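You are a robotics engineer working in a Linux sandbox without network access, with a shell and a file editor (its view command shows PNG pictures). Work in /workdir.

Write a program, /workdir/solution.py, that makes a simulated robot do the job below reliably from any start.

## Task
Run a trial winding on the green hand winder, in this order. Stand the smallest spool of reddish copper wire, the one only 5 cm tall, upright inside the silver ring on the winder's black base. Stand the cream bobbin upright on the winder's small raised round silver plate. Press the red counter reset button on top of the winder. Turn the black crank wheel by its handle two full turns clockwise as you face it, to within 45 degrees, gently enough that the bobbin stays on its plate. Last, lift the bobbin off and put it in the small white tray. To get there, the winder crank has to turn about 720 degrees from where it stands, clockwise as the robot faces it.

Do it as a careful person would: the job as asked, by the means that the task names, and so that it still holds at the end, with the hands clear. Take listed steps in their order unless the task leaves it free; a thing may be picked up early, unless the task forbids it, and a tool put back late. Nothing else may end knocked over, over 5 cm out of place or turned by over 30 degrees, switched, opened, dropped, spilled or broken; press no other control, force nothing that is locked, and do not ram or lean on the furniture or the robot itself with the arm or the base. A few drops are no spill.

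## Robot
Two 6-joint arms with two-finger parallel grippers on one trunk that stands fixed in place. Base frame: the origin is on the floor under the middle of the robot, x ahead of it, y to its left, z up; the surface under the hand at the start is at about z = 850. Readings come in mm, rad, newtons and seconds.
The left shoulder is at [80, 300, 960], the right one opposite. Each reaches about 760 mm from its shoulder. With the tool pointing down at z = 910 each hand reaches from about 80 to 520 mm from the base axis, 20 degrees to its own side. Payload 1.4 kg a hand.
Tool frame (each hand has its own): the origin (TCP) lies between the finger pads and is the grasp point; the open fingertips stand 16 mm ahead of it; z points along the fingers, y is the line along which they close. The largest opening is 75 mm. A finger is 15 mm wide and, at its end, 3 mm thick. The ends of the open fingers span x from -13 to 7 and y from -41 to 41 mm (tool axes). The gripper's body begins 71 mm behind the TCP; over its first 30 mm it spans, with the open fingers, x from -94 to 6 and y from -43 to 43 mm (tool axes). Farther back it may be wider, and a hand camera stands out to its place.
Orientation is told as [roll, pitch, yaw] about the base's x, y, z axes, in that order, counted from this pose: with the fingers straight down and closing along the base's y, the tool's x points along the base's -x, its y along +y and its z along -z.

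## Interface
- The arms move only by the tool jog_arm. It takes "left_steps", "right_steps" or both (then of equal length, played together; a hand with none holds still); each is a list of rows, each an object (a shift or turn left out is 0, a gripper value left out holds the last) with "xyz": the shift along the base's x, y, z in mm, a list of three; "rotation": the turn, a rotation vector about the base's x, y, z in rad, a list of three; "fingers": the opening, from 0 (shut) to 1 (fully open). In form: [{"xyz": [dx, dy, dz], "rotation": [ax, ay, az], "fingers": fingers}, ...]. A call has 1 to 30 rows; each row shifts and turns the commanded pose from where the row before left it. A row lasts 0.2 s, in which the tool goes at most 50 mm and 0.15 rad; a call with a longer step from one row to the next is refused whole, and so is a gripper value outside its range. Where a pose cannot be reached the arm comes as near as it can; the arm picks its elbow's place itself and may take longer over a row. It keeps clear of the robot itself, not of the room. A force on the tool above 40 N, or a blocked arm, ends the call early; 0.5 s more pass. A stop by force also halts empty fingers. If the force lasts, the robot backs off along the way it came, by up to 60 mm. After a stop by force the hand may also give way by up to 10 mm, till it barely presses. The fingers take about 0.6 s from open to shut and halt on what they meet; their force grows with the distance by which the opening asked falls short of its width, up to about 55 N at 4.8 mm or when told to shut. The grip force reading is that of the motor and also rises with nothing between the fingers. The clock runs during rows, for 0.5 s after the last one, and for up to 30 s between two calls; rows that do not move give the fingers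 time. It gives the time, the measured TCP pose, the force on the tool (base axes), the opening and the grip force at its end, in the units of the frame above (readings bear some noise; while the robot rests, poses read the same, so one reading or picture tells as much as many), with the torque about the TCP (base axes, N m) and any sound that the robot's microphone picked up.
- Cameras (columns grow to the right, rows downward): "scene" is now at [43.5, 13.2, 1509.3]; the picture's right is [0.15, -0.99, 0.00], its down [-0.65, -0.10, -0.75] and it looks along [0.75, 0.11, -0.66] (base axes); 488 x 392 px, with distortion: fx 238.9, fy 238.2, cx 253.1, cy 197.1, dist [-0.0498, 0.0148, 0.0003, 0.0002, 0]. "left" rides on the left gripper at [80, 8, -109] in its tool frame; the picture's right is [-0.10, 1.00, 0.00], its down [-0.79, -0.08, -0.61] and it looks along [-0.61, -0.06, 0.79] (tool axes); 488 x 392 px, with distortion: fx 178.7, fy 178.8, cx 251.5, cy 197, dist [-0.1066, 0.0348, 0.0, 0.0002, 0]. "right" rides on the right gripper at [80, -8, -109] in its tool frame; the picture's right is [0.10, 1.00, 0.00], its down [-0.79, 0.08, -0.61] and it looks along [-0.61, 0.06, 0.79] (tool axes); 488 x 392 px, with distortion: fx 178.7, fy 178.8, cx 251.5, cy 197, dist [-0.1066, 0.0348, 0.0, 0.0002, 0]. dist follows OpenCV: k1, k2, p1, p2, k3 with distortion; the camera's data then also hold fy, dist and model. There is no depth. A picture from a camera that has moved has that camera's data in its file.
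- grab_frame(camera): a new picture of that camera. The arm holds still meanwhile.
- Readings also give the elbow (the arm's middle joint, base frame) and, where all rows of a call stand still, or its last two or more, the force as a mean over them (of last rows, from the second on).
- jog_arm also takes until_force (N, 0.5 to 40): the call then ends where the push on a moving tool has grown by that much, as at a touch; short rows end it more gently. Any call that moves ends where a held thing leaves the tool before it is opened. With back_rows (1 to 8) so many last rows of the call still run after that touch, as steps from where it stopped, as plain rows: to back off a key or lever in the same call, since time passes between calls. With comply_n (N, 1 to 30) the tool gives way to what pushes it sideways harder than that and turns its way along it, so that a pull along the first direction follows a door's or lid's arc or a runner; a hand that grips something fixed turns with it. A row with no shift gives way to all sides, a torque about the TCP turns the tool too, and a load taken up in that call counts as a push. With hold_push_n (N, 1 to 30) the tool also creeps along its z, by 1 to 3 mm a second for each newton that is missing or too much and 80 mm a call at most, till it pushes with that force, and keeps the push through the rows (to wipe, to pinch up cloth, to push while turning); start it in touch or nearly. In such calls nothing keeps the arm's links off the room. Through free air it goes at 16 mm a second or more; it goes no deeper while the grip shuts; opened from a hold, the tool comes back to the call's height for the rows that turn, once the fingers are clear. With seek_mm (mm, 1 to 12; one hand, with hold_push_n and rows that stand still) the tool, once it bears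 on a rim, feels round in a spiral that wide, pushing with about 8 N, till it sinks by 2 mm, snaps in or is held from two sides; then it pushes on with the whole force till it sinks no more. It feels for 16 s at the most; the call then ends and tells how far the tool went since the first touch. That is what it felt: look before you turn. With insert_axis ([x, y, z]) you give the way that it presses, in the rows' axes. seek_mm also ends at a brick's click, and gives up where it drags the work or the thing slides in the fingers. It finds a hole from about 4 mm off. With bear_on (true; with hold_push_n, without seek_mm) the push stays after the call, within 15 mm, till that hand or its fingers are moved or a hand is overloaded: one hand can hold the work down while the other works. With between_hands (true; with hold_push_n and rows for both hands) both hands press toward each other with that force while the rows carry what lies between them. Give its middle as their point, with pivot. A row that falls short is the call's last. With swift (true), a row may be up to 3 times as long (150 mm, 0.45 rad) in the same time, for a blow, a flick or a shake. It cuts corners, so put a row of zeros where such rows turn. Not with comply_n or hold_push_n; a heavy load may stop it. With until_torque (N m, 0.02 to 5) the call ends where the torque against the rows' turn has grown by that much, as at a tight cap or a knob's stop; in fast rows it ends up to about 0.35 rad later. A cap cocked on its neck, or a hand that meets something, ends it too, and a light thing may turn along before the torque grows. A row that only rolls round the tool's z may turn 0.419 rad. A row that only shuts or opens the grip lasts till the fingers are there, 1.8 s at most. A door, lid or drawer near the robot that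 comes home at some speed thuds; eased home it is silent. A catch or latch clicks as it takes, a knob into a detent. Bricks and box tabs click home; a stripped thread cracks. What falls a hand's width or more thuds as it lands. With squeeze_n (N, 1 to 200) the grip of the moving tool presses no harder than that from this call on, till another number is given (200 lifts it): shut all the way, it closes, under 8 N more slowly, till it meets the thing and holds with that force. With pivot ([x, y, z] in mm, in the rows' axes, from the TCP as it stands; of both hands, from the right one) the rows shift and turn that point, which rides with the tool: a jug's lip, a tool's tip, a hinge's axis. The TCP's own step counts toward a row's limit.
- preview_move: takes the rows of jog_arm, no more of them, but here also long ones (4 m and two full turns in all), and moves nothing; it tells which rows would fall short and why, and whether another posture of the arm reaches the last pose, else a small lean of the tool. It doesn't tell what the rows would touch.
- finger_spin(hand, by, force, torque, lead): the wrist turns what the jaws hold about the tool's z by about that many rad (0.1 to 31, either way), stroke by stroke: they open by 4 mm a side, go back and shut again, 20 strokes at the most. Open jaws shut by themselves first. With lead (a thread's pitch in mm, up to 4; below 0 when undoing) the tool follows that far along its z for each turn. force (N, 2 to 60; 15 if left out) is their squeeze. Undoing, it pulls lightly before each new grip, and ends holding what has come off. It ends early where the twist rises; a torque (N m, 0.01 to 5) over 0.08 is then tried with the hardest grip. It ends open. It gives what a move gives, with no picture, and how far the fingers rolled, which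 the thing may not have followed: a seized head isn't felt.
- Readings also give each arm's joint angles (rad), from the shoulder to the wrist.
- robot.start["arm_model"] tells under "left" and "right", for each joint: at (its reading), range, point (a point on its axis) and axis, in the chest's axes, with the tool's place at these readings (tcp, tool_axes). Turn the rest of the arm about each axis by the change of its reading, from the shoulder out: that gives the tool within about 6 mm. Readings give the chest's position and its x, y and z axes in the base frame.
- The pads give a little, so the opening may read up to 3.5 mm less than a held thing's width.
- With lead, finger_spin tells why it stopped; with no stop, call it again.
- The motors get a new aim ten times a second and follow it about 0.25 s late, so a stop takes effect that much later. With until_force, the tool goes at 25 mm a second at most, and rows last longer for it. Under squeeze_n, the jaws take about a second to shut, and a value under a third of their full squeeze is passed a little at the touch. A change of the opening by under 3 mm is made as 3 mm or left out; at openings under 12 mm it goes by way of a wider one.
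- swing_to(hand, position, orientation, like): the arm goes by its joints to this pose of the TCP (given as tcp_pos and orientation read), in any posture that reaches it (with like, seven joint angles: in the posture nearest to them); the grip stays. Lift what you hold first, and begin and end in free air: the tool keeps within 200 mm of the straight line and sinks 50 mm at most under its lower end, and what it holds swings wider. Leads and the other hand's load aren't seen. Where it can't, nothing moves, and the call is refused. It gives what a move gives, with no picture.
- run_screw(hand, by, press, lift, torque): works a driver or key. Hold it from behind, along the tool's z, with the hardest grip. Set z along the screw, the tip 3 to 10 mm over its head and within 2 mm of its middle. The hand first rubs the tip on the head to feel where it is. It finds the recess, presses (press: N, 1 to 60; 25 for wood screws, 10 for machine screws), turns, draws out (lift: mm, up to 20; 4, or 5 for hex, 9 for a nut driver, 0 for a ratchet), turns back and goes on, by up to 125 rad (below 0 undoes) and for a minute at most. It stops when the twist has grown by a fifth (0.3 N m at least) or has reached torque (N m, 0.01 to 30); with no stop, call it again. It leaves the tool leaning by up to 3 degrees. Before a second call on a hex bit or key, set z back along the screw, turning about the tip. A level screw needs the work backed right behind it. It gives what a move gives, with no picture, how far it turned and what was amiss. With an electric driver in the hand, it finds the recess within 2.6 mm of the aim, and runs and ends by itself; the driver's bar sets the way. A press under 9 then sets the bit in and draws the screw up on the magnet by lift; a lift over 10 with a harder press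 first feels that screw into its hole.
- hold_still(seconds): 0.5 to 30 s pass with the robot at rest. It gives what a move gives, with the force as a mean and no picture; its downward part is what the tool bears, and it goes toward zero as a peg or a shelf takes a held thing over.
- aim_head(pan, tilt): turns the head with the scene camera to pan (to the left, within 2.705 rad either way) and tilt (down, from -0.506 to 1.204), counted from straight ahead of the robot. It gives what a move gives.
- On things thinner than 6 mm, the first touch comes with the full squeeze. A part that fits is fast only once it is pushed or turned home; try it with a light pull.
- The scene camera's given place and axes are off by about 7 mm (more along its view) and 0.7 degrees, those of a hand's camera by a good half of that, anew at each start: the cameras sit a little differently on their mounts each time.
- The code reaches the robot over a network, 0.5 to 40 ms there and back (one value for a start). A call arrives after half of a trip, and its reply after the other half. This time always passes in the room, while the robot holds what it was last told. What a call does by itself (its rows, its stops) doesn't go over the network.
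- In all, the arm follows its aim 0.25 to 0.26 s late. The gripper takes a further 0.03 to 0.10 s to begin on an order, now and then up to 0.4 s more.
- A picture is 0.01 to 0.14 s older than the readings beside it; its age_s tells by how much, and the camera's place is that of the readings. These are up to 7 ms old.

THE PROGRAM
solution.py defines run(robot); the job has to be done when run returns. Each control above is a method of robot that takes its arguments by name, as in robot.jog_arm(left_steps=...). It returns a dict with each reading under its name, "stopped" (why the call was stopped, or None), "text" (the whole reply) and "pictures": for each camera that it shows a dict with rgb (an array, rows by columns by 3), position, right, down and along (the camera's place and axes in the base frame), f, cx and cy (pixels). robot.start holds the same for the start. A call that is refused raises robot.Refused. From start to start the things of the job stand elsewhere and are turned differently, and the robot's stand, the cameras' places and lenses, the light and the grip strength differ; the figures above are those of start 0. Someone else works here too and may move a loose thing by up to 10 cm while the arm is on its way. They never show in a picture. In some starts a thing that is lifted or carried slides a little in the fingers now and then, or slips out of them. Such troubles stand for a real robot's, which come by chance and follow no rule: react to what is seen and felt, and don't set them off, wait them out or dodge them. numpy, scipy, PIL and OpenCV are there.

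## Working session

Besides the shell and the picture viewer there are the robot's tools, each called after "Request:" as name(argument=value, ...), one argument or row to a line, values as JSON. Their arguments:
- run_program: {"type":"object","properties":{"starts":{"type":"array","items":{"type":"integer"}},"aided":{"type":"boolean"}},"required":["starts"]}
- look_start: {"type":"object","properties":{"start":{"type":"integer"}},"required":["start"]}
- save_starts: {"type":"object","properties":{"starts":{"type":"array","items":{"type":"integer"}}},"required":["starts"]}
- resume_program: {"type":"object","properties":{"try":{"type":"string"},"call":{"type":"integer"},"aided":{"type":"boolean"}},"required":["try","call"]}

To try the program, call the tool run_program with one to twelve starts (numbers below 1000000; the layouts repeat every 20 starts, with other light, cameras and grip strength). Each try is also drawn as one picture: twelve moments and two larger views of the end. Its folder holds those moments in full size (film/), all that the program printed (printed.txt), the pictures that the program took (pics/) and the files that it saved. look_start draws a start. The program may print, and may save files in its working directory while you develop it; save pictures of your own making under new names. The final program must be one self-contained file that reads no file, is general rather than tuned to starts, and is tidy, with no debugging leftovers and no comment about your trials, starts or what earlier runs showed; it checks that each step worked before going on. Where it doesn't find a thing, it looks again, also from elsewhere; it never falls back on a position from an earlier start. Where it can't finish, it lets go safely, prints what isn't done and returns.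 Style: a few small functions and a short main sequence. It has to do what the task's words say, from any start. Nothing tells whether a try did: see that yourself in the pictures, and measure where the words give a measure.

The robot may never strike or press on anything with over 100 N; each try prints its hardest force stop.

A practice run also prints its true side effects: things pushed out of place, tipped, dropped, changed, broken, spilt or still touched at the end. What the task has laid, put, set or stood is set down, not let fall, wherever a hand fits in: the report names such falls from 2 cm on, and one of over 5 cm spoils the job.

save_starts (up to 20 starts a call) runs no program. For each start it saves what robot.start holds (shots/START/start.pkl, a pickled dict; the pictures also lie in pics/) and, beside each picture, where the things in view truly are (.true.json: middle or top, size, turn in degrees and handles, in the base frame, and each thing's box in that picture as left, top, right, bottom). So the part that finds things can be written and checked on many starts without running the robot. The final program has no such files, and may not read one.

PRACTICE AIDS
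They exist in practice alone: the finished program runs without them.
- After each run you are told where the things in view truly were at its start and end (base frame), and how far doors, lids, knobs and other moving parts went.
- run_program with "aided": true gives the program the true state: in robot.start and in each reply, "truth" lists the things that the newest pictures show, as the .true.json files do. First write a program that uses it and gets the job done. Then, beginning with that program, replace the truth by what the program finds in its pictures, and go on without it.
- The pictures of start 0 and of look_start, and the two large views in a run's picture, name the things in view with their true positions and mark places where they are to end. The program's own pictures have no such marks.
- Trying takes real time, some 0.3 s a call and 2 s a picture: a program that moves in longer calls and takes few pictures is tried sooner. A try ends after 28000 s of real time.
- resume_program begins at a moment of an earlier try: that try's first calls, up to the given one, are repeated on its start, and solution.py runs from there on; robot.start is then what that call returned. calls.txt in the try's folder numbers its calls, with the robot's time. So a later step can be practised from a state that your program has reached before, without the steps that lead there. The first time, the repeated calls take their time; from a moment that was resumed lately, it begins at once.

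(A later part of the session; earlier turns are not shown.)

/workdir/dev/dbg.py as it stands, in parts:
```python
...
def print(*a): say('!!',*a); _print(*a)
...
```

Request:
run_program(
  starts=[93,95,97,99,100,101,104,106,107,108,109,110],
)

```text
start 93: the program ran to its end; ended at 529 s after 291 calls; force stops 0; side effects: none; picture: runs/052_start93/film.png
truly, at the start (base frame, mm): copper wire spool middle [506.0, -305.0, 875.0], turned -116.0 degrees; spool stand top [690.0, -85.0, 862.0], turned -90.0 degrees; coil bobbin middle [469.0, 7.0, 872.0], turned 112.0 degrees; winder plate top [680.0, 80.0, 912.0], turned -90.0 degrees; counter reset button middle [650.0, 195.0, 1047.0], slid to -0.0 (shut 0.0, open 4.0); winder crank middle [572.0, 244.0, 945.0], turned to 0.0 degrees (shut 0.0, open 360.0); counting tray middle [441.0, -128.0, 867.0], turned 178.0 degrees; bobbins drawer middle [499.0, -600.0, 708.0], slid to 0.0 (shut 0.0, open 390.0); damp stator middle [500.0, -729.0, 886.0], turned -90.0 degrees; winding card middle [460.0, 560.0, 850.0], its own corners [[350.0, 626.0, 850.0], [360.0, 479.0, 850.0], [570.0, 494.0, 850.0], [560.0, 641.0, 850.0]], 100% lying open; winding spindle middle [680.0, 80.0, 908.0], turned to 0.0 degrees (shut 0.0, open 360.0); wedges drawer middle [499.0, -600.0, 573.0], slid to 0.0 (shut 0.0, open 390.0); stator middle [500.0, -879.0, 886.0], turned -90.0 degrees
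truly, at the end (base frame, mm): copper wire spool middle [691.0, -85.0, 887.0], turned -88.0 degrees; spool stand top [690.0, -85.0, 862.0], turned -90.0 degrees; coil bobbin middle [443.0, -127.0, 877.0], turned 75.0 degrees; winder plate top [680.0, 80.0, 912.0], turned -106.0 degrees; counter reset button middle [650.0, 195.0, 1047.0], slid to -0.0 (shut 0.0, open 4.0); winder crank middle [572.0, 244.0, 945.0], turned to 717.9 degrees (shut 0.0, open 360.0); counting tray middle [441.0, -128.0, 867.0], turned 178.0 degrees; winding card middle [460.0, 560.0, 850.0], its own corners [[350.0, 626.0, 850.0], [360.0, 479.0, 850.0], [570.0, 494.0, 850.0], [560.0, 641.0, 850.0]], 100% lying open; damp stator middle [500.0, -729.0, 886.0], turned -90.0 degrees; bobbins drawer middle [499.0, -600.0, 708.0], slid to 0.0 (shut 0.0, open 390.0); stator middle [500.0, -879.0, 886.0], turned -90.0 degrees
truly, parts that move: counter reset button slides from 0 (shut) to 4 (open) mm: -0 at the start, -0 to 3.5 on the way, -0 at the end; winder crank turns from 0 (shut) to 360 (open) degrees: 0 at the start, 0 to 717.9 on the way, 717.9 at the end; bobbins drawer slides from 0 (shut) to 390 (open) mm: 0 at the start, 0 to 0 on the way, 0 at the end; winding spindle turns from 0 (shut) to 360 (open) degrees: 0 at the start, 0 to 5743.5 on the way, 5743.5 at the end; wedges drawer slides from 0 (shut) to 390 (open) mm: 0 at the start, 0 to 0 on the way, 0 at the end
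Trouble: stopped in row 4 (right hand): the held thing left the tool; the commanded pose is now the measured one

start 95: the program ran to its end; ended at 467 s after 266 calls; force stops 0; side effects: none; picture: runs/052_start95/film.png
truly, at the start (base frame, mm): copper wire spool middle [582.0, -393.0, 875.0], turned 100.0 degrees; spool stand top [740.0, -235.0, 862.0], turned -90.0 degrees; coil bobbin middle [519.0, -84.0, 872.0], turned -18.0 degrees; winder plate top [730.0, -70.0, 912.0], turned -90.0 degrees; winder crank middle [622.0, 94.0, 945.0], turned to 0.0 degrees (shut 0.0, open 360.0); counting tray middle [435.0, -312.0, 867.0], turned 9.0 degrees; winding card middle [510.0, 410.0, 850.0], its own corners [[400.0, 476.0, 850.0], [410.0, 329.0, 850.0], [620.0, 344.0, 850.0], [610.0, 491.0, 850.0]], 100% lying open; bobbins drawer middle [549.0, -750.0, 708.0], slid to 0.0 (shut 0.0, open 390.0); damp stator middle [550.0, -876.0, 886.0], turned -90.0 degrees; wedges drawer middle [549.0, -750.0, 573.0], slid to 0.0 (shut 0.0, open 390.0)
truly, at the end (base frame, mm): copper wire spool middle [742.0, -234.0, 887.0], turned 109.0 degrees; spool stand top [740.0, -235.0, 862.0], turned -90.0 degrees; coil bobbin middle [435.0, -313.0, 877.0], turned -136.0 degrees; winder plate top [730.0, -70.0, 912.0], turned -130.0 degrees; winder crank middle [622.0, 94.0, 946.0], turned to 715.0 degrees (shut 0.0, open 360.0); counting tray middle [435.0, -312.0, 867.0], turned 9.0 degrees; winding card middle [510.0, 410.0, 850.0], its own corners [[400.0, 476.0, 850.0], [410.0, 329.0, 850.0], [620.0, 344.0, 850.0], [610.0, 491.0, 850.0]], 100% lying open
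truly, parts that move: winder crank turns from 0 (shut) to 360 (open) degrees: 0 at the start, 0 to 715.1 on the way, 715 at the end; bobbins drawer slides from 0 (shut) to 390 (open) mm: 0 at the start, 0 to 0 on the way, 0 at the end; wedges drawer slides from 0 (shut) to 390 (open) mm: 0 at the start, 0 to 0 on the way, 0 at the end; winding spindle turns from 0 (shut) to 360 (open) degrees: 0 at the start, -0.2 to 5720.4 on the way, 5720.3 at the end; counter reset button slides from 0 (shut) to 4 (open) mm: -0 at the start, -0 to 3.5 on the way, -0 at the end

start 97: the program ran to its end; ended at 485 s after 262 calls; force stops 0; side effects: none; picture: runs/052_start97/film.png
truly, at the start (base frame, mm): copper wire spool middle [448.0, -180.0, 875.0], turned -105.0 degrees; spool stand top [690.0, -135.0, 862.0], turned -90.0 degrees; coil bobbin middle [434.0, 104.0, 872.0], turned -70.0 degrees; winder plate top [680.0, 30.0, 912.0], turned -90.0 degrees; counter reset button middle [650.0, 145.0, 1047.0], slid to -0.0 (shut 0.0, open 4.0); winder crank middle [572.0, 194.0, 945.0], turned to 0.0 degrees (shut 0.0, open 360.0); counting tray middle [377.0, -42.0, 867.0], turned -141.0 degrees; winding card middle [460.0, 510.0, 850.0], its own corners [[350.0, 576.0, 850.0], [360.0, 429.0, 850.0], [570.0, 444.0, 850.0], [560.0, 591.0, 850.0]], 100% lying open; damp stator middle [500.0, -606.0, 886.0], turned -90.0 degrees; winding spindle middle [680.0, 30.0, 908.0], turned to 0.0 degrees (shut 0.0, open 360.0); bobbins drawer middle [499.0, -650.0, 708.0], slid to 0.0 (shut 0.0, open 390.0)
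truly, at the end (base frame, mm): copper wire spool middle [693.0, -135.0, 887.0], turned -109.0 degrees; spool stand top [690.0, -135.0, 862.0], turned -90.0 degrees; coil bobbin middle [384.0, -43.0, 877.0], turned -134.0 degrees; winder plate top [680.0, 30.0, 912.0], turned -108.0 degrees; counter reset button middle [650.0, 145.0, 1047.0], slid to -0.0 (shut 0.0, open 4.0); winder crank middle [572.0, 194.0, 945.0], turned to 717.8 degrees (shut 0.0, open 360.0); counting tray middle [377.0, -42.0, 867.0], turned -141.0 degrees; winding card middle [460.0, 510.0, 850.0], its own corners [[350.0, 576.0, 850.0], [360.0, 429.0, 850.0], [570.0, 444.0, 850.0], [560.0, 591.0, 850.0]], 100% lying open; damp stator middle [500.0, -606.0, 886.0], turned -90.0 degrees; stator middle [500.0, -756.0, 886.0], turned -90.0 degrees; bobbins drawer middle [499.0, -650.0, 708.0], slid to 0.0 (shut 0.0, open 390.0)
truly, parts that move: counter reset button slides from 0 (shut) to 4 (open) mm: -0 at the start, -0 to 3.5 on the way, -0 at the end; winder crank turns from 0 (shut) to 360 (open) degrees: 0 at the start, 0 to 717.8 on the way, 717.8 at the end; winding spindle turns from 0 (shut) to 360 (open) degrees: 0 at the start, 0 to 5742.2 on the way, 5742.1 at the end; bobbins drawer slides from 0 (shut) to 390 (open) mm: 0 at the start, 0 to 0 on the way, 0 at the end

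start 99: the simulator could not run this start; take another

start 100: the program ran to its end; ended at 525 s after 287 calls; force stops 0; side effects: none; picture: runs/052_start100/film.png
truly, at the start (base frame, mm): copper wire spool middle [556.0, -139.0, 875.0], turned -79.0 degrees; spool stand top [740.0, -235.0, 862.0], turned -90.0 degrees; coil bobbin middle [526.0, -12.0, 872.0], turned -2.0 degrees; winder plate top [730.0, -70.0, 912.0], turned -90.0 degrees; winder crank middle [622.0, 94.0, 945.0], turned to 0.0 degrees (shut 0.0, open 360.0); counting tray middle [423.0, -143.0, 867.0], turned 88.0 degrees; winding card middle [510.0, 410.0, 850.0], its own corners [[400.0, 476.0, 850.0], [410.0, 329.0, 850.0], [620.0, 344.0, 850.0], [610.0, 491.0, 850.0]], 100% lying open; damp stator middle [550.0, -643.0, 886.0], turned -90.0 degrees; winding spindle middle [730.0, -70.0, 908.0], turned to 0.0 degrees (shut 0.0, open 360.0)
truly, at the end (base frame, mm): copper wire spool middle [742.0, -236.0, 887.0], turned -124.0 degrees; spool stand top [740.0, -235.0, 862.0], turned -90.0 degrees; coil bobbin middle [427.0, -146.0, 877.0], turned -108.0 degrees; winder plate top [730.0, -70.0, 912.0], turned -136.0 degrees; winder crank middle [622.0, 94.0, 946.0], turned to 714.2 degrees (shut 0.0, open 360.0); counting tray middle [423.0, -143.0, 867.0], turned 88.0 degrees; winding card middle [510.0, 410.0, 850.0], its own corners [[400.0, 476.0, 850.0], [410.0, 329.0, 850.0], [620.0, 344.0, 850.0], [610.0, 491.0, 850.0]], 100% lying open; damp stator middle [550.0, -643.0, 886.0], turned -90.0 degrees; stator middle [550.0, -793.0, 886.0], turned -90.0 degrees
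truly, parts that move: winder crank turns from 0 (shut) to 360 (open) degrees: 0 at the start, 0 to 714.2 on the way, 714.2 at the end; winding spindle turns from 0 (shut) to 360 (open) degrees: 0 at the start, 0 to 5713.9 on the way, 5713.9 at the end; counter reset button slides from 0 (shut) to 4 (open) mm: -0 at the start, -0 to 3.5 on the way, -0 at the end
Trouble: the bobbin is not where it was

start 101: the program ran to its end; ended at 480 s after 279 calls; force stops 0; side effects: none; picture: runs/052_start101/film.png
truly, at the start (base frame, mm): copper wire spool middle [523.0, -299.0, 875.0], turned 26.0 degrees; spool stand top [690.0, -285.0, 862.0], turned -90.0 degrees; coil bobbin middle [501.0, -165.0, 872.0], turned 121.0 degrees; winder plate top [680.0, -120.0, 912.0], turned -90.0 degrees; counter reset button middle [650.0, -5.0, 1047.0], slid to -0.0 (shut 0.0, open 4.0); winder crank middle [572.0, 44.0, 945.0], turned to 0.0 degrees (shut 0.0, open 360.0); counting tray middle [349.0, -147.0, 867.0], turned 93.0 degrees; winding card middle [460.0, 360.0, 850.0], its own corners [[350.0, 426.0, 850.0], [360.0, 279.0, 850.0], [570.0, 294.0, 850.0], [560.0, 441.0, 850.0]], 100% lying open; damp stator middle [500.0, -812.0, 886.0], turned -90.0 degrees; bobbins drawer middle [499.0, -800.0, 708.0], slid to 0.0 (shut 0.0, open 390.0); wedges drawer middle [499.0, -800.0, 573.0], slid to 0.0 (shut 0.0, open 390.0); stator middle [500.0, -962.0, 886.0], turned -90.0 degrees
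truly, at the end (base frame, mm): copper wire spool middle [692.0, -284.0, 887.0], turned 20.0 degrees; spool stand top [690.0, -285.0, 862.0], turned -90.0 degrees; coil bobbin middle [351.0, -145.0, 877.0], turned 107.0 degrees; winder plate top [680.0, -120.0, 912.0], turned -74.0 degrees; counter reset button middle [650.0, -5.0, 1047.0], slid to -0.0 (shut 0.0, open 4.0); winder crank middle [572.0, 44.0, 945.0], turned to 722.0 degrees (shut 0.0, open 360.0); counting tray middle [349.0, -147.0, 867.0], turned 93.0 degrees; winding card middle [460.0, 360.0, 850.0], its own corners [[350.0, 426.0, 850.0], [360.0, 279.0, 850.0], [570.0, 294.0, 850.0], [560.0, 441.0, 850.0]], 100% lying open; damp stator middle [500.0, -812.0, 886.0], turned -90.0 degrees
truly, parts that move: counter reset button slides from 0 (shut) to 4 (open) mm: -0 at the start, -0 to 3.5 on the way, -0 at the end; winder crank turns from 0 (shut) to 360 (open) degrees: 0 at the start, -0.1 to 722.1 on the way, 722 at the end; bobbins drawer slides from 0 (shut) to 390 (open) mm: 0 at the start, 0 to 0 on the way, 0 at the end; wedges drawer slides from 0 (shut) to 390 (open) mm: 0 at the start, 0 to 0 on the way, 0 at the end; winding spindle turns from 0 (shut) to 360 (open) degrees: 0 at the start, -0.7 to 5777.1 on the way, 5776.2 at the end
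Trouble: the spool is not where it was

start 104: the program ran to its end; ended at 492 s after 272 calls; force stops 0; side effects: none; picture: runs/052_start104/film.png
truly, at the start (base frame, mm): copper wire spool middle [521.0, -249.0, 875.0], turned 105.0 degrees; spool stand top [690.0, -185.0, 862.0], turned -90.0 degrees; coil bobbin middle [514.0, -95.0, 872.0], turned -109.0 degrees; winder plate top [680.0, -20.0, 912.0], turned -90.0 degrees; counter reset button middle [650.0, 95.0, 1047.0], slid to -0.0 (shut 0.0, open 4.0); winder crank middle [572.0, 144.0, 945.0], turned to 0.0 degrees (shut 0.0, open 360.0); counting tray middle [361.0, -159.0, 867.0], turned -91.0 degrees; winding card middle [460.0, 460.0, 850.0], its own corners [[350.0, 526.0, 850.0], [360.0, 379.0, 850.0], [570.0, 394.0, 850.0], [560.0, 541.0, 850.0]], 100% lying open; winding spindle middle [680.0, -20.0, 908.0], turned to 0.0 degrees (shut 0.0, open 360.0); bobbins drawer middle [499.0, -700.0, 708.0], slid to 0.0 (shut 0.0, open 390.0)
truly, at the end (base frame, mm): copper wire spool middle [692.0, -183.0, 887.0], turned 118.0 degrees; spool stand top [690.0, -185.0, 862.0], turned -90.0 degrees; coil bobbin middle [364.0, -160.0, 877.0], turned 120.0 degrees; winder plate top [680.0, -20.0, 912.0], turned -142.0 degrees; counter reset button middle [650.0, 95.0, 1047.0], slid to -0.0 (shut 0.0, open 4.0); winder crank middle [572.0, 144.0, 946.0], turned to 713.5 degrees (shut 0.0, open 360.0); counting tray middle [361.0, -159.0, 867.0], turned -91.0 degrees; winding card middle [460.0, 460.0, 850.0], its own corners [[350.0, 526.0, 850.0], [360.0, 379.0, 850.0], [570.0, 394.0, 850.0], [560.0, 541.0, 850.0]], 100% lying open; damp stator middle [465.0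, -750.0, 886.0], turned -90.0 degrees; bobbins drawer middle [499.0, -700.0, 708.0], slid to 0.0 (shut 0.0, open 390.0); stator middle [465.0, -900.0, 886.0], turned -90.0 degrees
truly, parts that move: counter reset button slides from 0 (shut) to 4 (open) mm: -0 at the start, -0 to 3.5 on the way, -0 at the end; winder crank turns from 0 (shut) to 360 (open) degrees: 0 at the start, 0 to 713.5 on the way, 713.5 at the end; winding spindle turns from 0 (shut) to 360 (open) degrees: 0 at the start, 0 to 5708.2 on the way, 5708.2 at the end; bobbins drawer slides from 0 (shut) to 390 (open) mm: 0 at the start, 0 to 0 on the way, 0 at the end
Trouble: the spool is not where it was

start 106: the program ran to its end; ended at 449 s after 258 calls; force stops 0; side effects: none; picture: runs/052_start106/film.png
truly, at the start (base frame, mm): copper wire spool middle [538.0, -212.0, 875.0], turned -108.0 degrees; spool stand top [690.0, -185.0, 862.0], turned -90.0 degrees; coil bobbin middle [419.0, 84.0, 872.0], turned 72.0 degrees; winder plate top [680.0, -20.0, 912.0], turned -90.0 degrees; winder crank middle [572.0, 144.0, 945.0], turned to 0.0 degrees (shut 0.0, open 360.0); counting tray middle [374.0, -62.0, 867.0], turned 110.0 degrees; winding card middle [460.0, 460.0, 850.0], its own corners [[350.0, 526.0, 850.0], [360.0, 379.0, 850.0], [570.0, 394.0, 850.0], [560.0, 541.0, 850.0]], 100% lying open; damp stator middle [500.0, -649.0, 886.0], turned -90.0 degrees; winding spindle middle [680.0, -20.0, 908.0], turned to 0.0 degrees (shut 0.0, open 360.0); bobbins drawer middle [499.0, -700.0, 708.0], slid to 0.0 (shut 0.0, open 390.0)
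truly, at the end (base frame, mm): copper wire spool middle [692.0, -184.0, 887.0], turned -108.0 degrees; spool stand top [690.0, -185.0, 862.0], turned -90.0 degrees; coil bobbin middle [375.0, -65.0, 877.0], turned 58.0 degrees; winder plate top [680.0, -20.0, 912.0], turned -119.0 degrees; winder crank middle [572.0, 144.0, 945.0], turned to 716.3 degrees (shut 0.0, open 360.0); counting tray middle [374.0, -62.0, 867.0], turned 110.0 degrees; winding card middle [460.0, 460.0, 850.0], its own corners [[350.0, 526.0, 850.0], [360.0, 379.0, 850.0], [570.0, 394.0, 850.0], [560.0, 541.0, 850.0]], 100% lying open; damp stator middle [500.0, -649.0, 886.0], turned -90.0 degrees; stator middle [500.0, -799.0, 886.0], turned -90.0 degrees; bobbins drawer middle [499.0, -700.0, 708.0], slid to 0.0 (shut 0.0, open 390.0)
truly, parts that move: winder crank turns from 0 (shut) to 360 (open) degrees: 0 at the start, 0 to 716.6 on the way, 716.3 at the end; winding spindle turns from 0 (shut) to 360 (open) degrees: 0 at the start, 0 to 5732.7 on the way, 5730.7 at the end; bobbins drawer slides from 0 (shut) to 390 (open) mm: 0 at the start, 0 to 0 on the way, 0 at the end; counter reset button slides from 0 (shut) to 4 (open) mm: -0 at the start, -0 to 1.6 on the way, -0 at the end

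start 107: the program ran to its end; ended at 495 s after 270 calls; force stops 0; side effects: none; picture: runs/052_start107/film.png
truly, at the start (base frame, mm): copper wire spool middle [496.0, -293.0, 875.0], turned 5.0 degrees; spool stand top [690.0, -135.0, 862.0], turned -90.0 degrees; coil bobbin middle [464.0, -22.0, 872.0], turned 87.0 degrees; winder plate top [680.0, 30.0, 912.0], turned -90.0 degrees; counter reset button middle [650.0, 145.0, 1047.0], slid to -0.0 (shut 0.0, open 4.0); winder crank middle [572.0, 194.0, 945.0], turned to 0.0 degrees (shut 0.0, open 360.0); counting tray middle [387.0, -174.0, 867.0], turned 87.0 degrees; winding card middle [460.0, 510.0, 850.0], its own corners [[350.0, 576.0, 850.0], [360.0, 429.0, 850.0], [570.0, 444.0, 850.0], [560.0, 591.0, 850.0]], 100% lying open; bobbins drawer middle [499.0, -650.0, 708.0], slid to 0.0 (shut 0.0, open 390.0); damp stator middle [500.0, -752.0, 886.0], turned -90.0 degrees; wedges drawer middle [499.0, -650.0, 573.0], slid to 0.0 (shut 0.0, open 390.0); winding spindle middle [680.0, 30.0, 908.0], turned to 0.0 degrees (shut 0.0, open 360.0); stator middle [500.0, -902.0, 886.0], turned -90.0 degrees
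truly, at the end (base frame, mm): copper wire spool middle [690.0, -133.0, 887.0], turned 19.0 degrees; spool stand top [690.0, -135.0, 862.0], turned -90.0 degrees; coil bobbin middle [390.0, -177.0, 877.0], turned 45.0 degrees; winder plate top [680.0, 30.0, 912.0], turned -104.0 degrees; counter reset button middle [650.0, 145.0, 1047.0], slid to -0.0 (shut 0.0, open 4.0); winder crank middle [572.0, 194.0, 945.0], turned to 718.2 degrees (shut 0.0, open 360.0); counting tray middle [387.0, -174.0, 867.0], turned 87.0 degrees; winding card middle [460.0, 510.0, 850.0], its own corners [[350.0, 576.0, 850.0], [360.0, 429.0, 850.0], [570.0, 444.0, 850.0], [560.0, 591.0, 850.0]], 100% lying open; damp stator middle [500.0, -752.0, 886.0], turned -90.0 degrees; bobbins drawer middle [499.0, -650.0, 708.0], slid to 0.0 (shut 0.0, open 390.0)
truly, parts that move: counter reset button slides from 0 (shut) to 4 (open) mm: -0 at the start, -0 to 3.5 on the way, -0 at the end; winder crank turns from 0 (shut) to 360 (open) degrees: 0 at the start, 0 to 718.3 on the way, 718.2 at the end; bobbins drawer slides from 0 (shut) to 390 (open) mm: 0 at the start, 0 to 0 on the way, 0 at the end; wedges drawer slides from 0 (shut) to 390 (open) mm: 0 at the start, 0 to 0 on the way, 0 at the end; winding spindle turns from 0 (shut) to 360 (open) degrees: 0 at the start, 0 to 5746.1 on the way, 5745.8 at the end

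start 108: the program ran to its end; ended at 477 s after 268 calls; force stops 0; side effects: none; picture: runs/052_start108/film.png
truly, at the start (base frame, mm): copper wire spool middle [591.0, -224.0, 875.0], turned 49.0 degrees; spool stand top [740.0, -185.0, 862.0], turned -90.0 degrees; coil bobbin middle [556.0, 46.0, 872.0], turned 24.0 degrees; winder plate top [730.0, -20.0, 912.0], turned -90.0 degrees; winder crank middle [622.0, 144.0, 945.0], turned to 0.0 degrees (shut 0.0, open 360.0); counting tray middle [426.0, -196.0, 867.0], turned -113.0 degrees; winding card middle [510.0, 460.0, 850.0], its own corners [[400.0, 526.0, 850.0], [410.0, 379.0, 850.0], [620.0, 394.0, 850.0], [610.0, 541.0, 850.0]], 100% lying open
truly, at the end (base frame, mm): copper wire spool middle [741.0, -184.0, 887.0], turned 27.0 degrees; spool stand top [740.0, -185.0, 862.0], turned -90.0 degrees; coil bobbin middle [440.0, -202.0, 877.0], turned -75.0 degrees; winder plate top [730.0, -20.0, 912.0], turned -137.0 degrees; winder crank middle [622.0, 144.0, 946.0], turned to 714.1 degrees (shut 0.0, open 360.0); counting tray middle [426.0, -196.0, 867.0], turned -114.0 degrees; winding card middle [510.0, 460.0, 850.0], its own corners [[400.0, 526.0, 850.0], [410.0, 379.0, 850.0], [620.0, 394.0, 850.0], [610.0, 541.0, 850.0]], 100% lying open; damp stator middle [550.0, -681.0, 886.0], turned -90.0 degrees; bobbins drawer middle [549.0, -700.0, 708.0], slid to 0.0 (shut 0.0, open 390.0)
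truly, parts that move: winder crank turns from 0 (shut) to 360 (open) degrees: 0 at the start, 0 to 714.1 on the way, 714.1 at the end; bobbins drawer slides from 0 (shut) to 390 (open) mm: 0 at the start, 0 to 0 on the way, 0 at the end; winding spindle turns from 0 (shut) to 360 (open) degrees: 0 at the start, 0 to 5712.7 on the way, 5712.7 at the end; counter reset button slides from 0 (shut) to 4 (open) mm: -0 at the start, -0 to 3.5 on the way, -0 at the end

start 109: the program ran to its end; ended at 479 s after 268 calls; force stops 0; side effects: none; picture: runs/052_start109/film.png
truly, at the start (base frame, mm): copper wire spool middle [451.0, -171.0, 875.0], turned 79.0 degrees; spool stand top [740.0, -185.0, 862.0], turned -90.0 degrees; coil bobbin middle [451.0, -88.0, 872.0], turned 148.0 degrees; winder plate top [730.0, -20.0, 912.0], turned -90.0 degrees; winder crank middle [622.0, 144.0, 945.0], turned to 0.0 degrees (shut 0.0, open 360.0); counting tray middle [446.0, 55.0, 867.0], turned 101.0 degrees; winding card middle [510.0, 460.0, 850.0], its own corners [[400.0, 526.0, 850.0], [410.0, 379.0, 850.0], [620.0, 394.0, 850.0], [610.0, 541.0, 850.0]], 100% lying open; damp stator middle [550.0, -663.0, 886.0], turned -90.0 degrees; winding spindle middle [730.0, -20.0, 908.0], turned to 0.0 degrees (shut 0.0, open 360.0)
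truly, at the end (base frame, mm): copper wire spool middle [744.0, -185.0, 887.0], turned 86.0 degrees; spool stand top [740.0, -185.0, 862.0], turned -90.0 degrees; coil bobbin middle [448.0, 57.0, 877.0], turned 114.0 degrees; winder plate top [730.0, -20.0, 912.0], turned -130.0 degrees; winder crank middle [622.0, 144.0, 946.0], turned to 715.1 degrees (shut 0.0, open 360.0); counting tray middle [446.0, 55.0, 867.0], turned 101.0 degrees; winding card middle [510.0, 460.0, 850.0], its own corners [[400.0, 526.0, 850.0], [410.0, 379.0, 850.0], [620.0, 394.0, 850.0], [610.0, 541.0, 850.0]], 100% lying open; damp stator middle [550.0, -663.0, 886.0], turned -90.0 degrees; stator middle [550.0, -813.0, 886.0], turned -90.0 degrees; bobbins drawer middle [549.0, -700.0, 708.0], slid to 0.0 (shut 0.0, open 390.0)
truly, parts that move: winder crank turns from 0 (shut) to 360 (open) degrees: 0 at the start, 0 to 715.1 on the way, 715.1 at the end; winding spindle turns from 0 (shut) to 360 (open) degrees: 0 at the start, 0 to 5720.4 on the way, 5720.4 at the end; bobbins drawer slides from 0 (shut) to 390 (open) mm: 0 at the start, 0 to 0 on the way, 0 at the end; counter reset button slides from 0 (shut) to 4 (open) mm: -0 at the start, -0 to 3.5 on the way, -0 at the end

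start 110: the program ran to its end; ended at 482 s after 260 calls; force stops 0; side effects: none; picture: runs/052_start110/film.png
truly, at the start (base frame, mm): copper wire spool middle [517.0, -327.0, 875.0], turned -120.0 degrees; spool stand top [690.0, -135.0, 862.0], turned -90.0 degrees; coil bobbin middle [496.0, -11.0, 872.0], turned -92.0 degrees; winder plate top [680.0, 30.0, 912.0], turned -90.0 degrees; winder crank middle [572.0, 194.0, 945.0], turned to 0.0 degrees (shut 0.0, open 360.0); counting tray middle [429.0, -157.0, 867.0], turned -85.0 degrees; winding card middle [460.0, 510.0, 850.0], its own corners [[350.0, 576.0, 850.0], [360.0, 429.0, 850.0], [570.0, 444.0, 850.0], [560.0, 591.0, 850.0]], 100% lying open; bobbins drawer middle [499.0, -650.0, 708.0], slid to 0.0 (shut 0.0, open 390.0); damp stator middle [500.0, -799.0, 886.0], turned -90.0 degrees; wedges drawer middle [499.0, -650.0, 573.0], slid to 0.0 (shut 0.0, open 390.0); winding spindle middle [680.0, 30.0, 908.0], turned to 0.0 degrees (shut 0.0, open 360.0)
truly, at the end (base frame, mm): copper wire spool middle [692.0, -133.0, 887.0], turned -102.0 degrees; spool stand top [690.0, -135.0, 862.0], turned -90.0 degrees; coil bobbin middle [432.0, -157.0, 877.0], turned -129.0 degrees; winder plate top [680.0, 30.0, 912.0], turned -111.0 degrees; winder crank middle [572.0, 194.0, 945.0], turned to 717.4 degrees (shut 0.0, open 360.0); counting tray middle [429.0, -157.0, 867.0], turned -85.0 degrees; winding card middle [460.0, 510.0, 850.0], its own corners [[350.0, 576.0, 850.0], [360.0, 429.0, 850.0], [570.0, 444.0, 850.0], [560.0, 591.0, 850.0]], 100% lying open; damp stator middle [500.0, -799.0, 886.0], turned -90.0 degrees; bobbins drawer middle [499.0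, -650.0, 708.0], slid to 0.0 (shut 0.0, open 390.0)
truly, parts that move: winder crank turns from 0 (shut) to 360 (open) degrees: 0 at the start, 0 to 717.4 on the way, 717.4 at the end; bobbins drawer slides from 0 (shut) to 390 (open) mm: 0 at the start, 0 to 0 on the way, 0 at the end; wedges drawer slides from 0 (shut) to 390 (open) mm: 0 at the start, 0 to 0 on the way, 0 at the end; winding spindle turns from 0 (shut) to 360 (open) degrees: 0 at the start, 0 to 5739.5 on the way, 5739.4 at the end; counter reset button slides from 0 (shut) to 4 (open) mm: -0 at the start, -0 to 3.5 on the way, -0 at the end
```

```bash
cd /workdir; cmp solution.py dev/clean_052.py && echo same; cat dev/btn.py; ls -d runs/052*; cat runs/052_start106/calls.txt | awk '{printf "%s:%s:%s ", $1,$2,$4} END {print ""}' | cut -c1-3500; ls runs/052_start106/pics | grep png | tr '\n' ' '
```

```text
same
import pickle,glob,re,sys,numpy as np
for f in sorted(sum([glob.glob(f'/workdir/runs/{a}*/log.txt') for a in sys.argv[1:]],[])):
    L=open(f).read(); m=re.search(r'== press_button(.*?)== read_crank',L,re.S)
    if not m: continue
    o=[]
    for l in m[1].split('\n'):
        k=re.match(r'\[(\d+) .*look \w+ [\d.]+ tool \[([^\]]*)\]',l)
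        if 'click' in l: o.append('CLICK')
        if k:
            n=int(k[1]); t=pickle.load(open(f[:-7]+'look%03d.pkl'%n,'rb'))['truth'].get('counter reset button'); z=float(k[2].split()[2])
            if float(k[2].split()[0])>600: o.append('%.1f:%s'%(z-1000,t['now'] if t and t['n']==n else '?'))
    print(f.split('/')[-2],' '.join(o[2:]))
runs/052_start100
runs/052_start101
runs/052_start104
runs/052_start106
runs/052_start107
runs/052_start108
runs/052_start109
runs/052_start110
runs/052_start93
runs/052_start95
runs/052_start97
1:4.6:jog_arm 2:9.4:jog_arm 3:10.5:aim_head 4:11.5:hold_still 5:11.5:grab_frame 6:24.8:jog_arm 7:26.5:jog_arm 8:27.6:hold_still 9:27.6:grab_frame 10:28.9:jog_arm 11:30.0:hold_still 12:30.0:grab_frame 13:31.3:hold_still 14:31.3:grab_frame 15:35.6:jog_arm 16:36.6:aim_head 17:37.6:hold_still 18:37.7:grab_frame 19:39.1:hold_still 20:39.1:grab_frame 21:41.6:jog_arm 22:42.6:hold_still 23:42.6:grab_frame 24:44.2:jog_arm 25:45.3:hold_still 26:45.3:grab_frame 27:47.0:jog_arm 28:48.5:jog_arm 29:50.0:jog_arm 30:51.0:hold_still 31:51.0:grab_frame 32:56.0:jog_arm 33:57.0:hold_still 34:57.0:grab_frame 35:59.0:jog_arm 36:60.0:hold_still 37:60.0:grab_frame 38:61.4:hold_still 39:61.4:grab_frame 40:63.8:jog_arm 41:64.5:jog_arm 42:65.7:jog_arm 43:66.6:jog_arm 44:69.2:jog_arm 45:70.2:hold_still 46:70.2:grab_frame 47:79.7:jog_arm 48:80.7:aim_head 49:81.7:hold_still 50:81.7:grab_frame 51:83.0:hold_still 52:83.0:grab_frame 53:85.6:jog_arm 54:86.6:hold_still 55:86.6:grab_frame 56:88.4:jog_arm 57:89.5:hold_still 58:89.5:grab_frame 59:91.9:jog_arm 60:93.2:jog_arm 61:94.8:jog_arm 62:95.8:hold_still 63:95.8:grab_frame 64:103.0:jog_arm 65:104.0:hold_still 66:104.0:grab_frame 67:106.2:jog_arm 68:107.2:hold_still 69:107.2:grab_frame 70:108.6:hold_still 71:108.6:grab_frame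 72:110.5:jog_arm 73:111.3:jog_arm 74:112.2:jog_arm 75:113.1:jog_arm 76:115.7:jog_arm 77:116.7:hold_still 78:116.7:grab_frame 79:123.7:jog_arm 80:125.2:jog_arm 81:131.8:jog_arm 82:132.7:jog_arm 83:133.8:hold_still 84:133.8:grab_frame 85:135.1:jog_arm 86:136.1:hold_still 87:136.2:grab_frame 88:137.5:hold_still 89:137.5:grab_frame 90:142.8:jog_arm 91:148.6:jog_arm 92:149.6:hold_still 93:149.6:grab_frame 94:151.1:jog_arm 95:152.1:hold_still 96:152.1:grab_frame 97:154.2:jog_arm 98:155.2:hold_still 99:155.2:grab_frame 100:157.1:jog_arm 101:158.1:hold_still 102:158.1:grab_frame 103:159.9:jog_arm 104:160.9:hold_still 105:160.9:grab_frame 106:162.6:jog_arm 107:163.6:hold_still 108:163.6:grab_frame 109:165.3:jog_arm 110:166.3:hold_still 111:166.3:grab_frame 112:168.5:jog_arm 113:169.5:hold_still 114:169.5:grab_frame 115:170.6:jog_arm 116:172.0:jog_arm 117:173.6:jog_arm 118:180.3:jog_arm 119:181.5:jog_arm 120:188.3:jog_arm 121:189.4:jog_arm 122:190.5:hold_still 123:190.5:grab_frame 124:192.5:hold_still 125:192.5:grab_frame 126:199.6:jog_arm 127:200.7:jog_arm 128:202.7:jog_arm 129:209.3:jog_arm 130:210.5:jog_arm 131:211.5:hold_still 132:211.5:grab_frame 133:213.7:jog_arm 134:214.7:hold_still 135:214.7:grab_frame 136:216.1:jog_arm 137:218.7:jog_arm 138:220.7:jog_arm 139:224.4:jog_arm 140:225.1:jog_arm 141:226.1:jog_arm 142:230.6:jog_arm 143:231.3:jog_arm 144:233.1:jog_arm 145:236.8:jog_arm 146:237.5:jog_arm 147:238.9:jog_arm 148:243.4:jog_arm 149:244.2:jog_arm 150:245.7:jog_arm 151:249.4:jog_arm 152:250.4:jog_arm 153:251.7:jog_arm 154:256.2:jog_arm 155:257.2:jog_arm 156:258.7:jog_arm 157:262.2:jog_arm 158:263.0:jog_arm 159:264.3:jog_arm 160:268.9:jog_arm 161:270.4:jog_arm 162:274.1:jog_arm 163:274.8:jog_arm 164:275.8:jog_arm 165:280.3:jog_arm 166:281.8:jog_arm 167:285.6:jog_arm 168:286.3:jog_arm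 169:287.6:jog_arm 170:292.2:jog_arm 171:292.9:jog_arm 172:294.4:jog_arm 173:298.1:jog_arm 174:298.9:jog_arm 175:300.2:jog_arm 176:304.8:jog_arm 177:306.6:jog_arm 178:310.3:jog_arm 179:311.0:jog_arm 180:311.9:jog_arm 181:316.5:jog_arm 182:317.2:jog_arm 183:318.7:jog_arm 184:322.5:jog_arm 185:323.2:jog_arm 186:324.1:jog_arm 187:328.8:jog_arm 188:330.3:jog_arm 189:334.0:jog_arm 190:334.8:jog_arm 191:335.7:jog_arm 192:340.4:
000_left.png 000_right.png 000_scene.png 006_scene.png 011_right.png 015_right.png 017_right.png 022_scene.png 024_right.png 027_right.png 031_right.png 037_right.png 041_right.png 044_right.png 047_right.png 055_right.png 060_scene.png 062_right.png 065_right.png 069_right.png 075_right.png 079_right.png 082_right.png 085_right.png 093_right.png 101_left.png 104_left.png 106_left.png 111_left.png 115_left.png 118_left.png 121_left.png 125_left.png 128_left.png 131_left.png 135_left.png 146_right.png 148_right.png 157_left.png 160_left.png 252_right.png 254_right.png 259_scene.png 261_right.png 264_right.png 267_right.png 272_right.png 277_right.png 279_right.png 282_right.png 284_right.png 291_right.png 295_right.png 
```

```bash
cd /workdir; for s in 100 101 104; do echo $s; ls runs/052_start$s/pics | grep png | tr '\n' ' ' | cut -c1-700; echo; done
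```

```text
100
000_left.png 000_right.png 000_scene.png 006_scene.png 010_right.png 013_right.png 015_right.png 020_scene.png 022_right.png 026_right.png 029_right.png 035_right.png 039_right.png 042_right.png 045_right.png 053_right.png 058_scene.png 060_right.png 063_right.png 072_scene.png 077_right.png 082_scene.png 084_right.png 087_right.png 091_right.png 096_right.png 101_right.png 104_right.png 107_right.png 115_right.png 122_left.png 126_left.png 128_left.png 133_left.png 136_left.png 139_left.png 142_left.png 146_left.png 149_left.png 152_left.png 162_right.png 164_right.png 172_left.png 176_left.png 273_right.png 275_right.png 279_scene.png 281_right.png 284_right.png 289_right.png 294_right.png

101
000_left.png 000_right.png 000_scene.png 006_scene.png 010_right.png 013_right.png 015_right.png 020_scene.png 022_right.png 029_scene.png 033_right.png 038_scene.png 040_right.png 044_right.png 047_right.png 053_right.png 057_right.png 060_right.png 063_right.png 071_right.png 076_scene.png 078_right.png 081_right.png 085_right.png 091_right.png 095_right.png 098_right.png 101_right.png 109_right.png 116_left.png 119_left.png 121_left.png 126_left.png 132_left.png 136_left.png 139_left.png 143_left.png 146_left.png 149_left.png 160_right.png 162_right.png 171_left.png 176_left.png 270_right.png 272_right.png 276_scene.png 278_right.png 281_right.png 284_right.png 289_right.png 294_right.png

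104
000_left.png 000_right.png 000_scene.png 006_scene.png 011_right.png 015_right.png 017_right.png 022_scene.png 024_right.png 031_scene.png 035_right.png 040_scene.png 042_right.png 047_right.png 050_right.png 056_right.png 061_right.png 064_right.png 067_right.png 075_right.png 080_scene.png 082_right.png 085_right.png 089_right.png 095_right.png 099_right.png 102_right.png 104_right.png 112_right.png 120_left.png 123_left.png 125_left.png 130_left.png 134_left.png 138_left.png 141_left.png 144_left.png 148_left.png 159_right.png 161_right.png 169_left.png 172_left.png 264_right.png 266_right.png 270_scene.png 272_right.png 275_right.png 278_right.png 283_right.png 288_right.png 291_right.pn
```

```bash
cd /workdir; printf 'def run(robot):\n    print(robot.start.get("heard"), robot.start["left_tcp_pos"])\n' > solution.py
python3 - <<'E'
from PIL import Image,ImageDraw
import glob
sets=[('052_start100',[6,58,60,63,72]),('052_start101',[6,20,22,29,33]),('052_start104',[6,22,24,31,35])]
W=Image.new('RGB',(366*5,294*3))
for r,(run,ns) in enumerate(sets):
    for c,n in enumerate(ns):
        f=glob.glob(f'runs/{run}/pics/{n:03d}_*.png')[0]; im=Image.open(f).convert('RGB')
        if 'scene' in f: im=im.crop((110,70,390,295))
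        im=im.resize((366,294)); ImageDraw.Draw(im).text((4,4),run+' '+f.split('/')[-1],fill=(255,0,255)); W.paste(im,(366*c,294*r))
W.save('dev/a.png')
E
```

```text
(no output)
```

Request:
resume_program(
  try="052_start106",
  call=112,
)

```text
start 106: the program ran to its end; ended at 168 s after 0 calls; force stops 0; side effects: winder reset is still touched; picture: runs/053_start106/film.png
truly, at the start (base frame, mm): copper wire spool middle [538.0, -212.0, 875.0], turned -108.0 degrees; spool stand top [690.0, -185.0, 862.0], turned -90.0 degrees; coil bobbin middle [419.0, 84.0, 872.0], turned 72.0 degrees; winder plate top [680.0, -20.0, 912.0], turned -90.0 degrees; winder crank middle [572.0, 144.0, 945.0], turned to 0.0 degrees (shut 0.0, open 360.0); counting tray middle [374.0, -62.0, 867.0], turned 110.0 degrees; winding card middle [460.0, 460.0, 850.0], its own corners [[350.0, 526.0, 850.0], [360.0, 379.0, 850.0], [570.0, 394.0, 850.0], [560.0, 541.0, 850.0]], 100% lying open; damp stator middle [500.0, -649.0, 886.0], turned -90.0 degrees; winding spindle middle [680.0, -20.0, 908.0], turned to 0.0 degrees (shut 0.0, open 360.0); bobbins drawer middle [499.0, -700.0, 708.0], slid to 0.0 (shut 0.0, open 390.0)
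truly, at the end (base frame, mm): copper wire spool middle [692.0, -184.0, 887.0], turned -108.0 degrees; spool stand top [690.0, -185.0, 862.0], turned -90.0 degrees; coil bobbin middle [678.0, -21.0, 934.0], turned 98.0 degrees; winder plate top [680.0, -20.0, 912.0], turned -90.0 degrees; winder crank middle [572.0, 144.0, 945.0], turned to 0.0 degrees (shut 0.0, open 360.0); counting tray middle [374.0, -62.0, 867.0], turned 110.0 degrees; winding spindle middle [680.0, -20.0, 908.0], turned to 0.1 degrees (shut 0.0, open 360.0); damp stator middle [500.0, -649.0, 886.0], turned -90.0 degrees; stator middle [500.0, -799.0, 886.0], turned -90.0 degrees; bobbins drawer middle [499.0, -700.0, 708.0], slid to 0.0 (shut 0.0, open 390.0)
truly, parts that move: winder crank turns from 0 (shut) to 360 (open) degrees: 0 at the start, 0 to 0 on the way, 0 at the end; winding spindle turns from 0 (shut) to 360 (open) degrees: 0 at the start, 0 to 0.1 on the way, 0.1 at the end; bobbins drawer slides from 0 (shut) to 390 (open) mm: 0 at the start, 0 to 0 on the way, 0 at the end
None [649.0, 97.4, 1064.8]
```

View /workdir/dev/a.png

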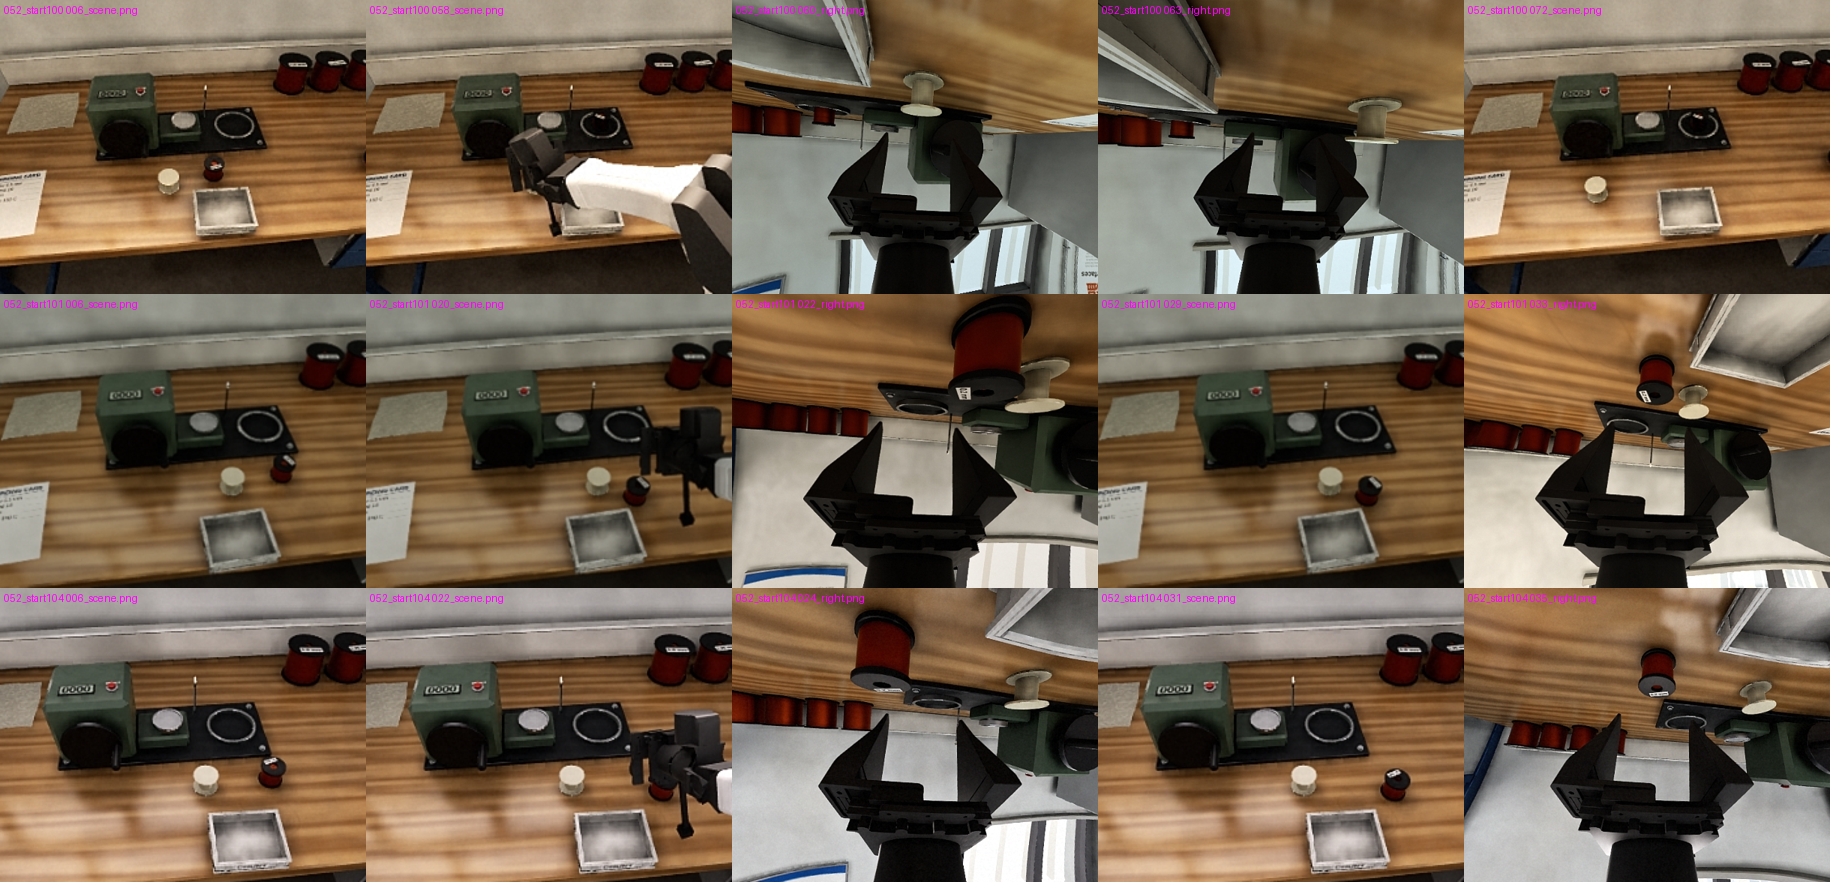

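```bash
cd /workdir; cat > solution.py <<'E'
def run(robot):
    robot.swing_to(hand="right", position=[560, -120, 1110], orientation=[0, -0.7, 1.15])
    reply = robot.grab_frame(camera="right")
    print([t for t in reply.get("truth", []) if "button" in t["name"]])
E
```

```text
(no output)
```

Request:
resume_program(
  try="052_start106",
  call=112,
  aided=true,
)

```text
start 106: the program crashed; ended at 168 s after 1 calls; force stops 0; side effects: winder reset is still touched; picture: runs/054_start106/film.png
truly, at the start (base frame, mm): copper wire spool middle [538.0, -212.0, 875.0], turned -108.0 degrees; spool stand top [690.0, -185.0, 862.0], turned -90.0 degrees; coil bobbin middle [419.0, 84.0, 872.0], turned 72.0 degrees; winder plate top [680.0, -20.0, 912.0], turned -90.0 degrees; winder crank middle [572.0, 144.0, 945.0], turned to 0.0 degrees (shut 0.0, open 360.0); counting tray middle [374.0, -62.0, 867.0], turned 110.0 degrees; winding card middle [460.0, 460.0, 850.0], its own corners [[350.0, 526.0, 850.0], [360.0, 379.0, 850.0], [570.0, 394.0, 850.0], [560.0, 541.0, 850.0]], 100% lying open; damp stator middle [500.0, -649.0, 886.0], turned -90.0 degrees; winding spindle middle [680.0, -20.0, 908.0], turned to 0.0 degrees (shut 0.0, open 360.0); bobbins drawer middle [499.0, -700.0, 708.0], slid to 0.0 (shut 0.0, open 390.0)
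truly, at the end (base frame, mm): copper wire spool middle [692.0, -184.0, 887.0], turned -108.0 degrees; spool stand top [690.0, -185.0, 862.0], turned -90.0 degrees; coil bobbin middle [678.0, -21.0, 934.0], turned 98.0 degrees; winder plate top [680.0, -20.0, 912.0], turned -90.0 degrees; winder crank middle [572.0, 144.0, 945.0], turned to 0.0 degrees (shut 0.0, open 360.0); counting tray middle [374.0, -62.0, 867.0], turned 110.0 degrees; winding spindle middle [680.0, -20.0, 908.0], turned to 0.1 degrees (shut 0.0, open 360.0); damp stator middle [500.0, -649.0, 886.0], turned -90.0 degrees; stator middle [500.0, -799.0, 886.0], turned -90.0 degrees; bobbins drawer middle [499.0, -700.0, 708.0], slid to 0.0 (shut 0.0, open 390.0)
truly, parts that move: winder crank turns from 0 (shut) to 360 (open) degrees: 0 at the start, 0 to 0 on the way, 0 at the end; winding spindle turns from 0 (shut) to 360 (open) degrees: 0 at the start, 0 to 0.1 on the way, 0.1 at the end; bobbins drawer slides from 0 (shut) to 390 (open) mm: 0 at the start, 0 to 0 on the way, 0 at the end
Traceback (most recent call last):
  File "solution.py", line 2, in run
    robot.swing_to(hand="right", position=[560, -120, 1110], orientation=[0, -0.7, 1.15])
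    ~~~~~~~~~~~~~~^^^^^^^^^^^^^^^^^^^^^^^^^^^^^^^^^^^^^^^^^^^^^^^^^^^^^^^^^^^^^^^^^^^^^^^
Refused: it found no way there; nothing moved
```

```bash
cd /workdir; cp dev/clean_052.py solution.py; cmp solution.py runs/052_start110/solution.py && echo restored; ls runs | tail -2
```

```text
restored
053_start106
054_start106
```

```bash
cd /workdir; cat > solution.py <<'E'
def run(robot):
    robot.jog_arm(right_steps=[{"xyz": [4, 4, 15]}] * 8 + [{"xyz": [9, 17, 0], "rotation": [0, 0, 0.095]}] * 16)
    robot.jog_arm(right_steps=[{"rotation": [0.05, -0.035, 0]}] * 6)
    robot.hold_still(seconds=0.5)
    reply = robot.grab_frame(camera="right")
    print([t for t in reply.get("truth", []) if "button" in t["name"]])
E
```

```text
(no output)
```

Request:
resume_program(
  try="052_start106",
  call=112,
  aided=true,
)

```text
start 106: the program ran to its end; ended at 173 s after 4 calls; force stops 0; side effects: winder reset is still touched; picture: runs/055_start106/film.png
truly, at the start (base frame, mm): copper wire spool middle [538.0, -212.0, 875.0], turned -108.0 degrees; spool stand top [690.0, -185.0, 862.0], turned -90.0 degrees; coil bobbin middle [419.0, 84.0, 872.0], turned 72.0 degrees; winder plate top [680.0, -20.0, 912.0], turned -90.0 degrees; winder crank middle [572.0, 144.0, 945.0], turned to 0.0 degrees (shut 0.0, open 360.0); counting tray middle [374.0, -62.0, 867.0], turned 110.0 degrees; winding card middle [460.0, 460.0, 850.0], its own corners [[350.0, 526.0, 850.0], [360.0, 379.0, 850.0], [570.0, 394.0, 850.0], [560.0, 541.0, 850.0]], 100% lying open; damp stator middle [500.0, -649.0, 886.0], turned -90.0 degrees; winding spindle middle [680.0, -20.0, 908.0], turned to 0.0 degrees (shut 0.0, open 360.0); bobbins drawer middle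 [499.0, -700.0, 708.0], slid to 0.0 (shut 0.0, open 390.0)
truly, at the end (base frame, mm): copper wire spool middle [692.0, -184.0, 887.0], turned -108.0 degrees; spool stand top [690.0, -185.0, 862.0], turned -90.0 degrees; coil bobbin middle [678.0, -21.0, 934.0], turned 98.0 degrees; winder plate top [680.0, -20.0, 912.0], turned -90.0 degrees; winder crank middle [572.0, 144.0, 945.0], turned to 0.0 degrees (shut 0.0, open 360.0); counting tray middle [374.0, -62.0, 867.0], turned 110.0 degrees; winding spindle middle [680.0, -20.0, 908.0], turned to 0.1 degrees (shut 0.0, open 360.0); damp stator middle [500.0, -649.0, 886.0], turned -90.0 degrees; stator middle [500.0, -799.0, 886.0], turned -90.0 degrees
truly, parts that move: winder crank turns from 0 (shut) to 360 (open) degrees: 0 at the start, 0 to 0 on the way, 0 at the end; winding spindle turns from 0 (shut) to 360 (open) degrees: 0 at the start, 0 to 0.1 on the way, 0.1 at the end; bobbins drawer slides from 0 (shut) to 390 (open) mm: 0 at the start, 0 to 0 on the way, 0 at the end
[]
```

```bash
cd /workdir; cp dev/clean_052.py solution.py; cmp solution.py runs/052_start110/solution.py && echo restored; ls runs | tail -2
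```

```text
restored
054_start106
055_start106
```

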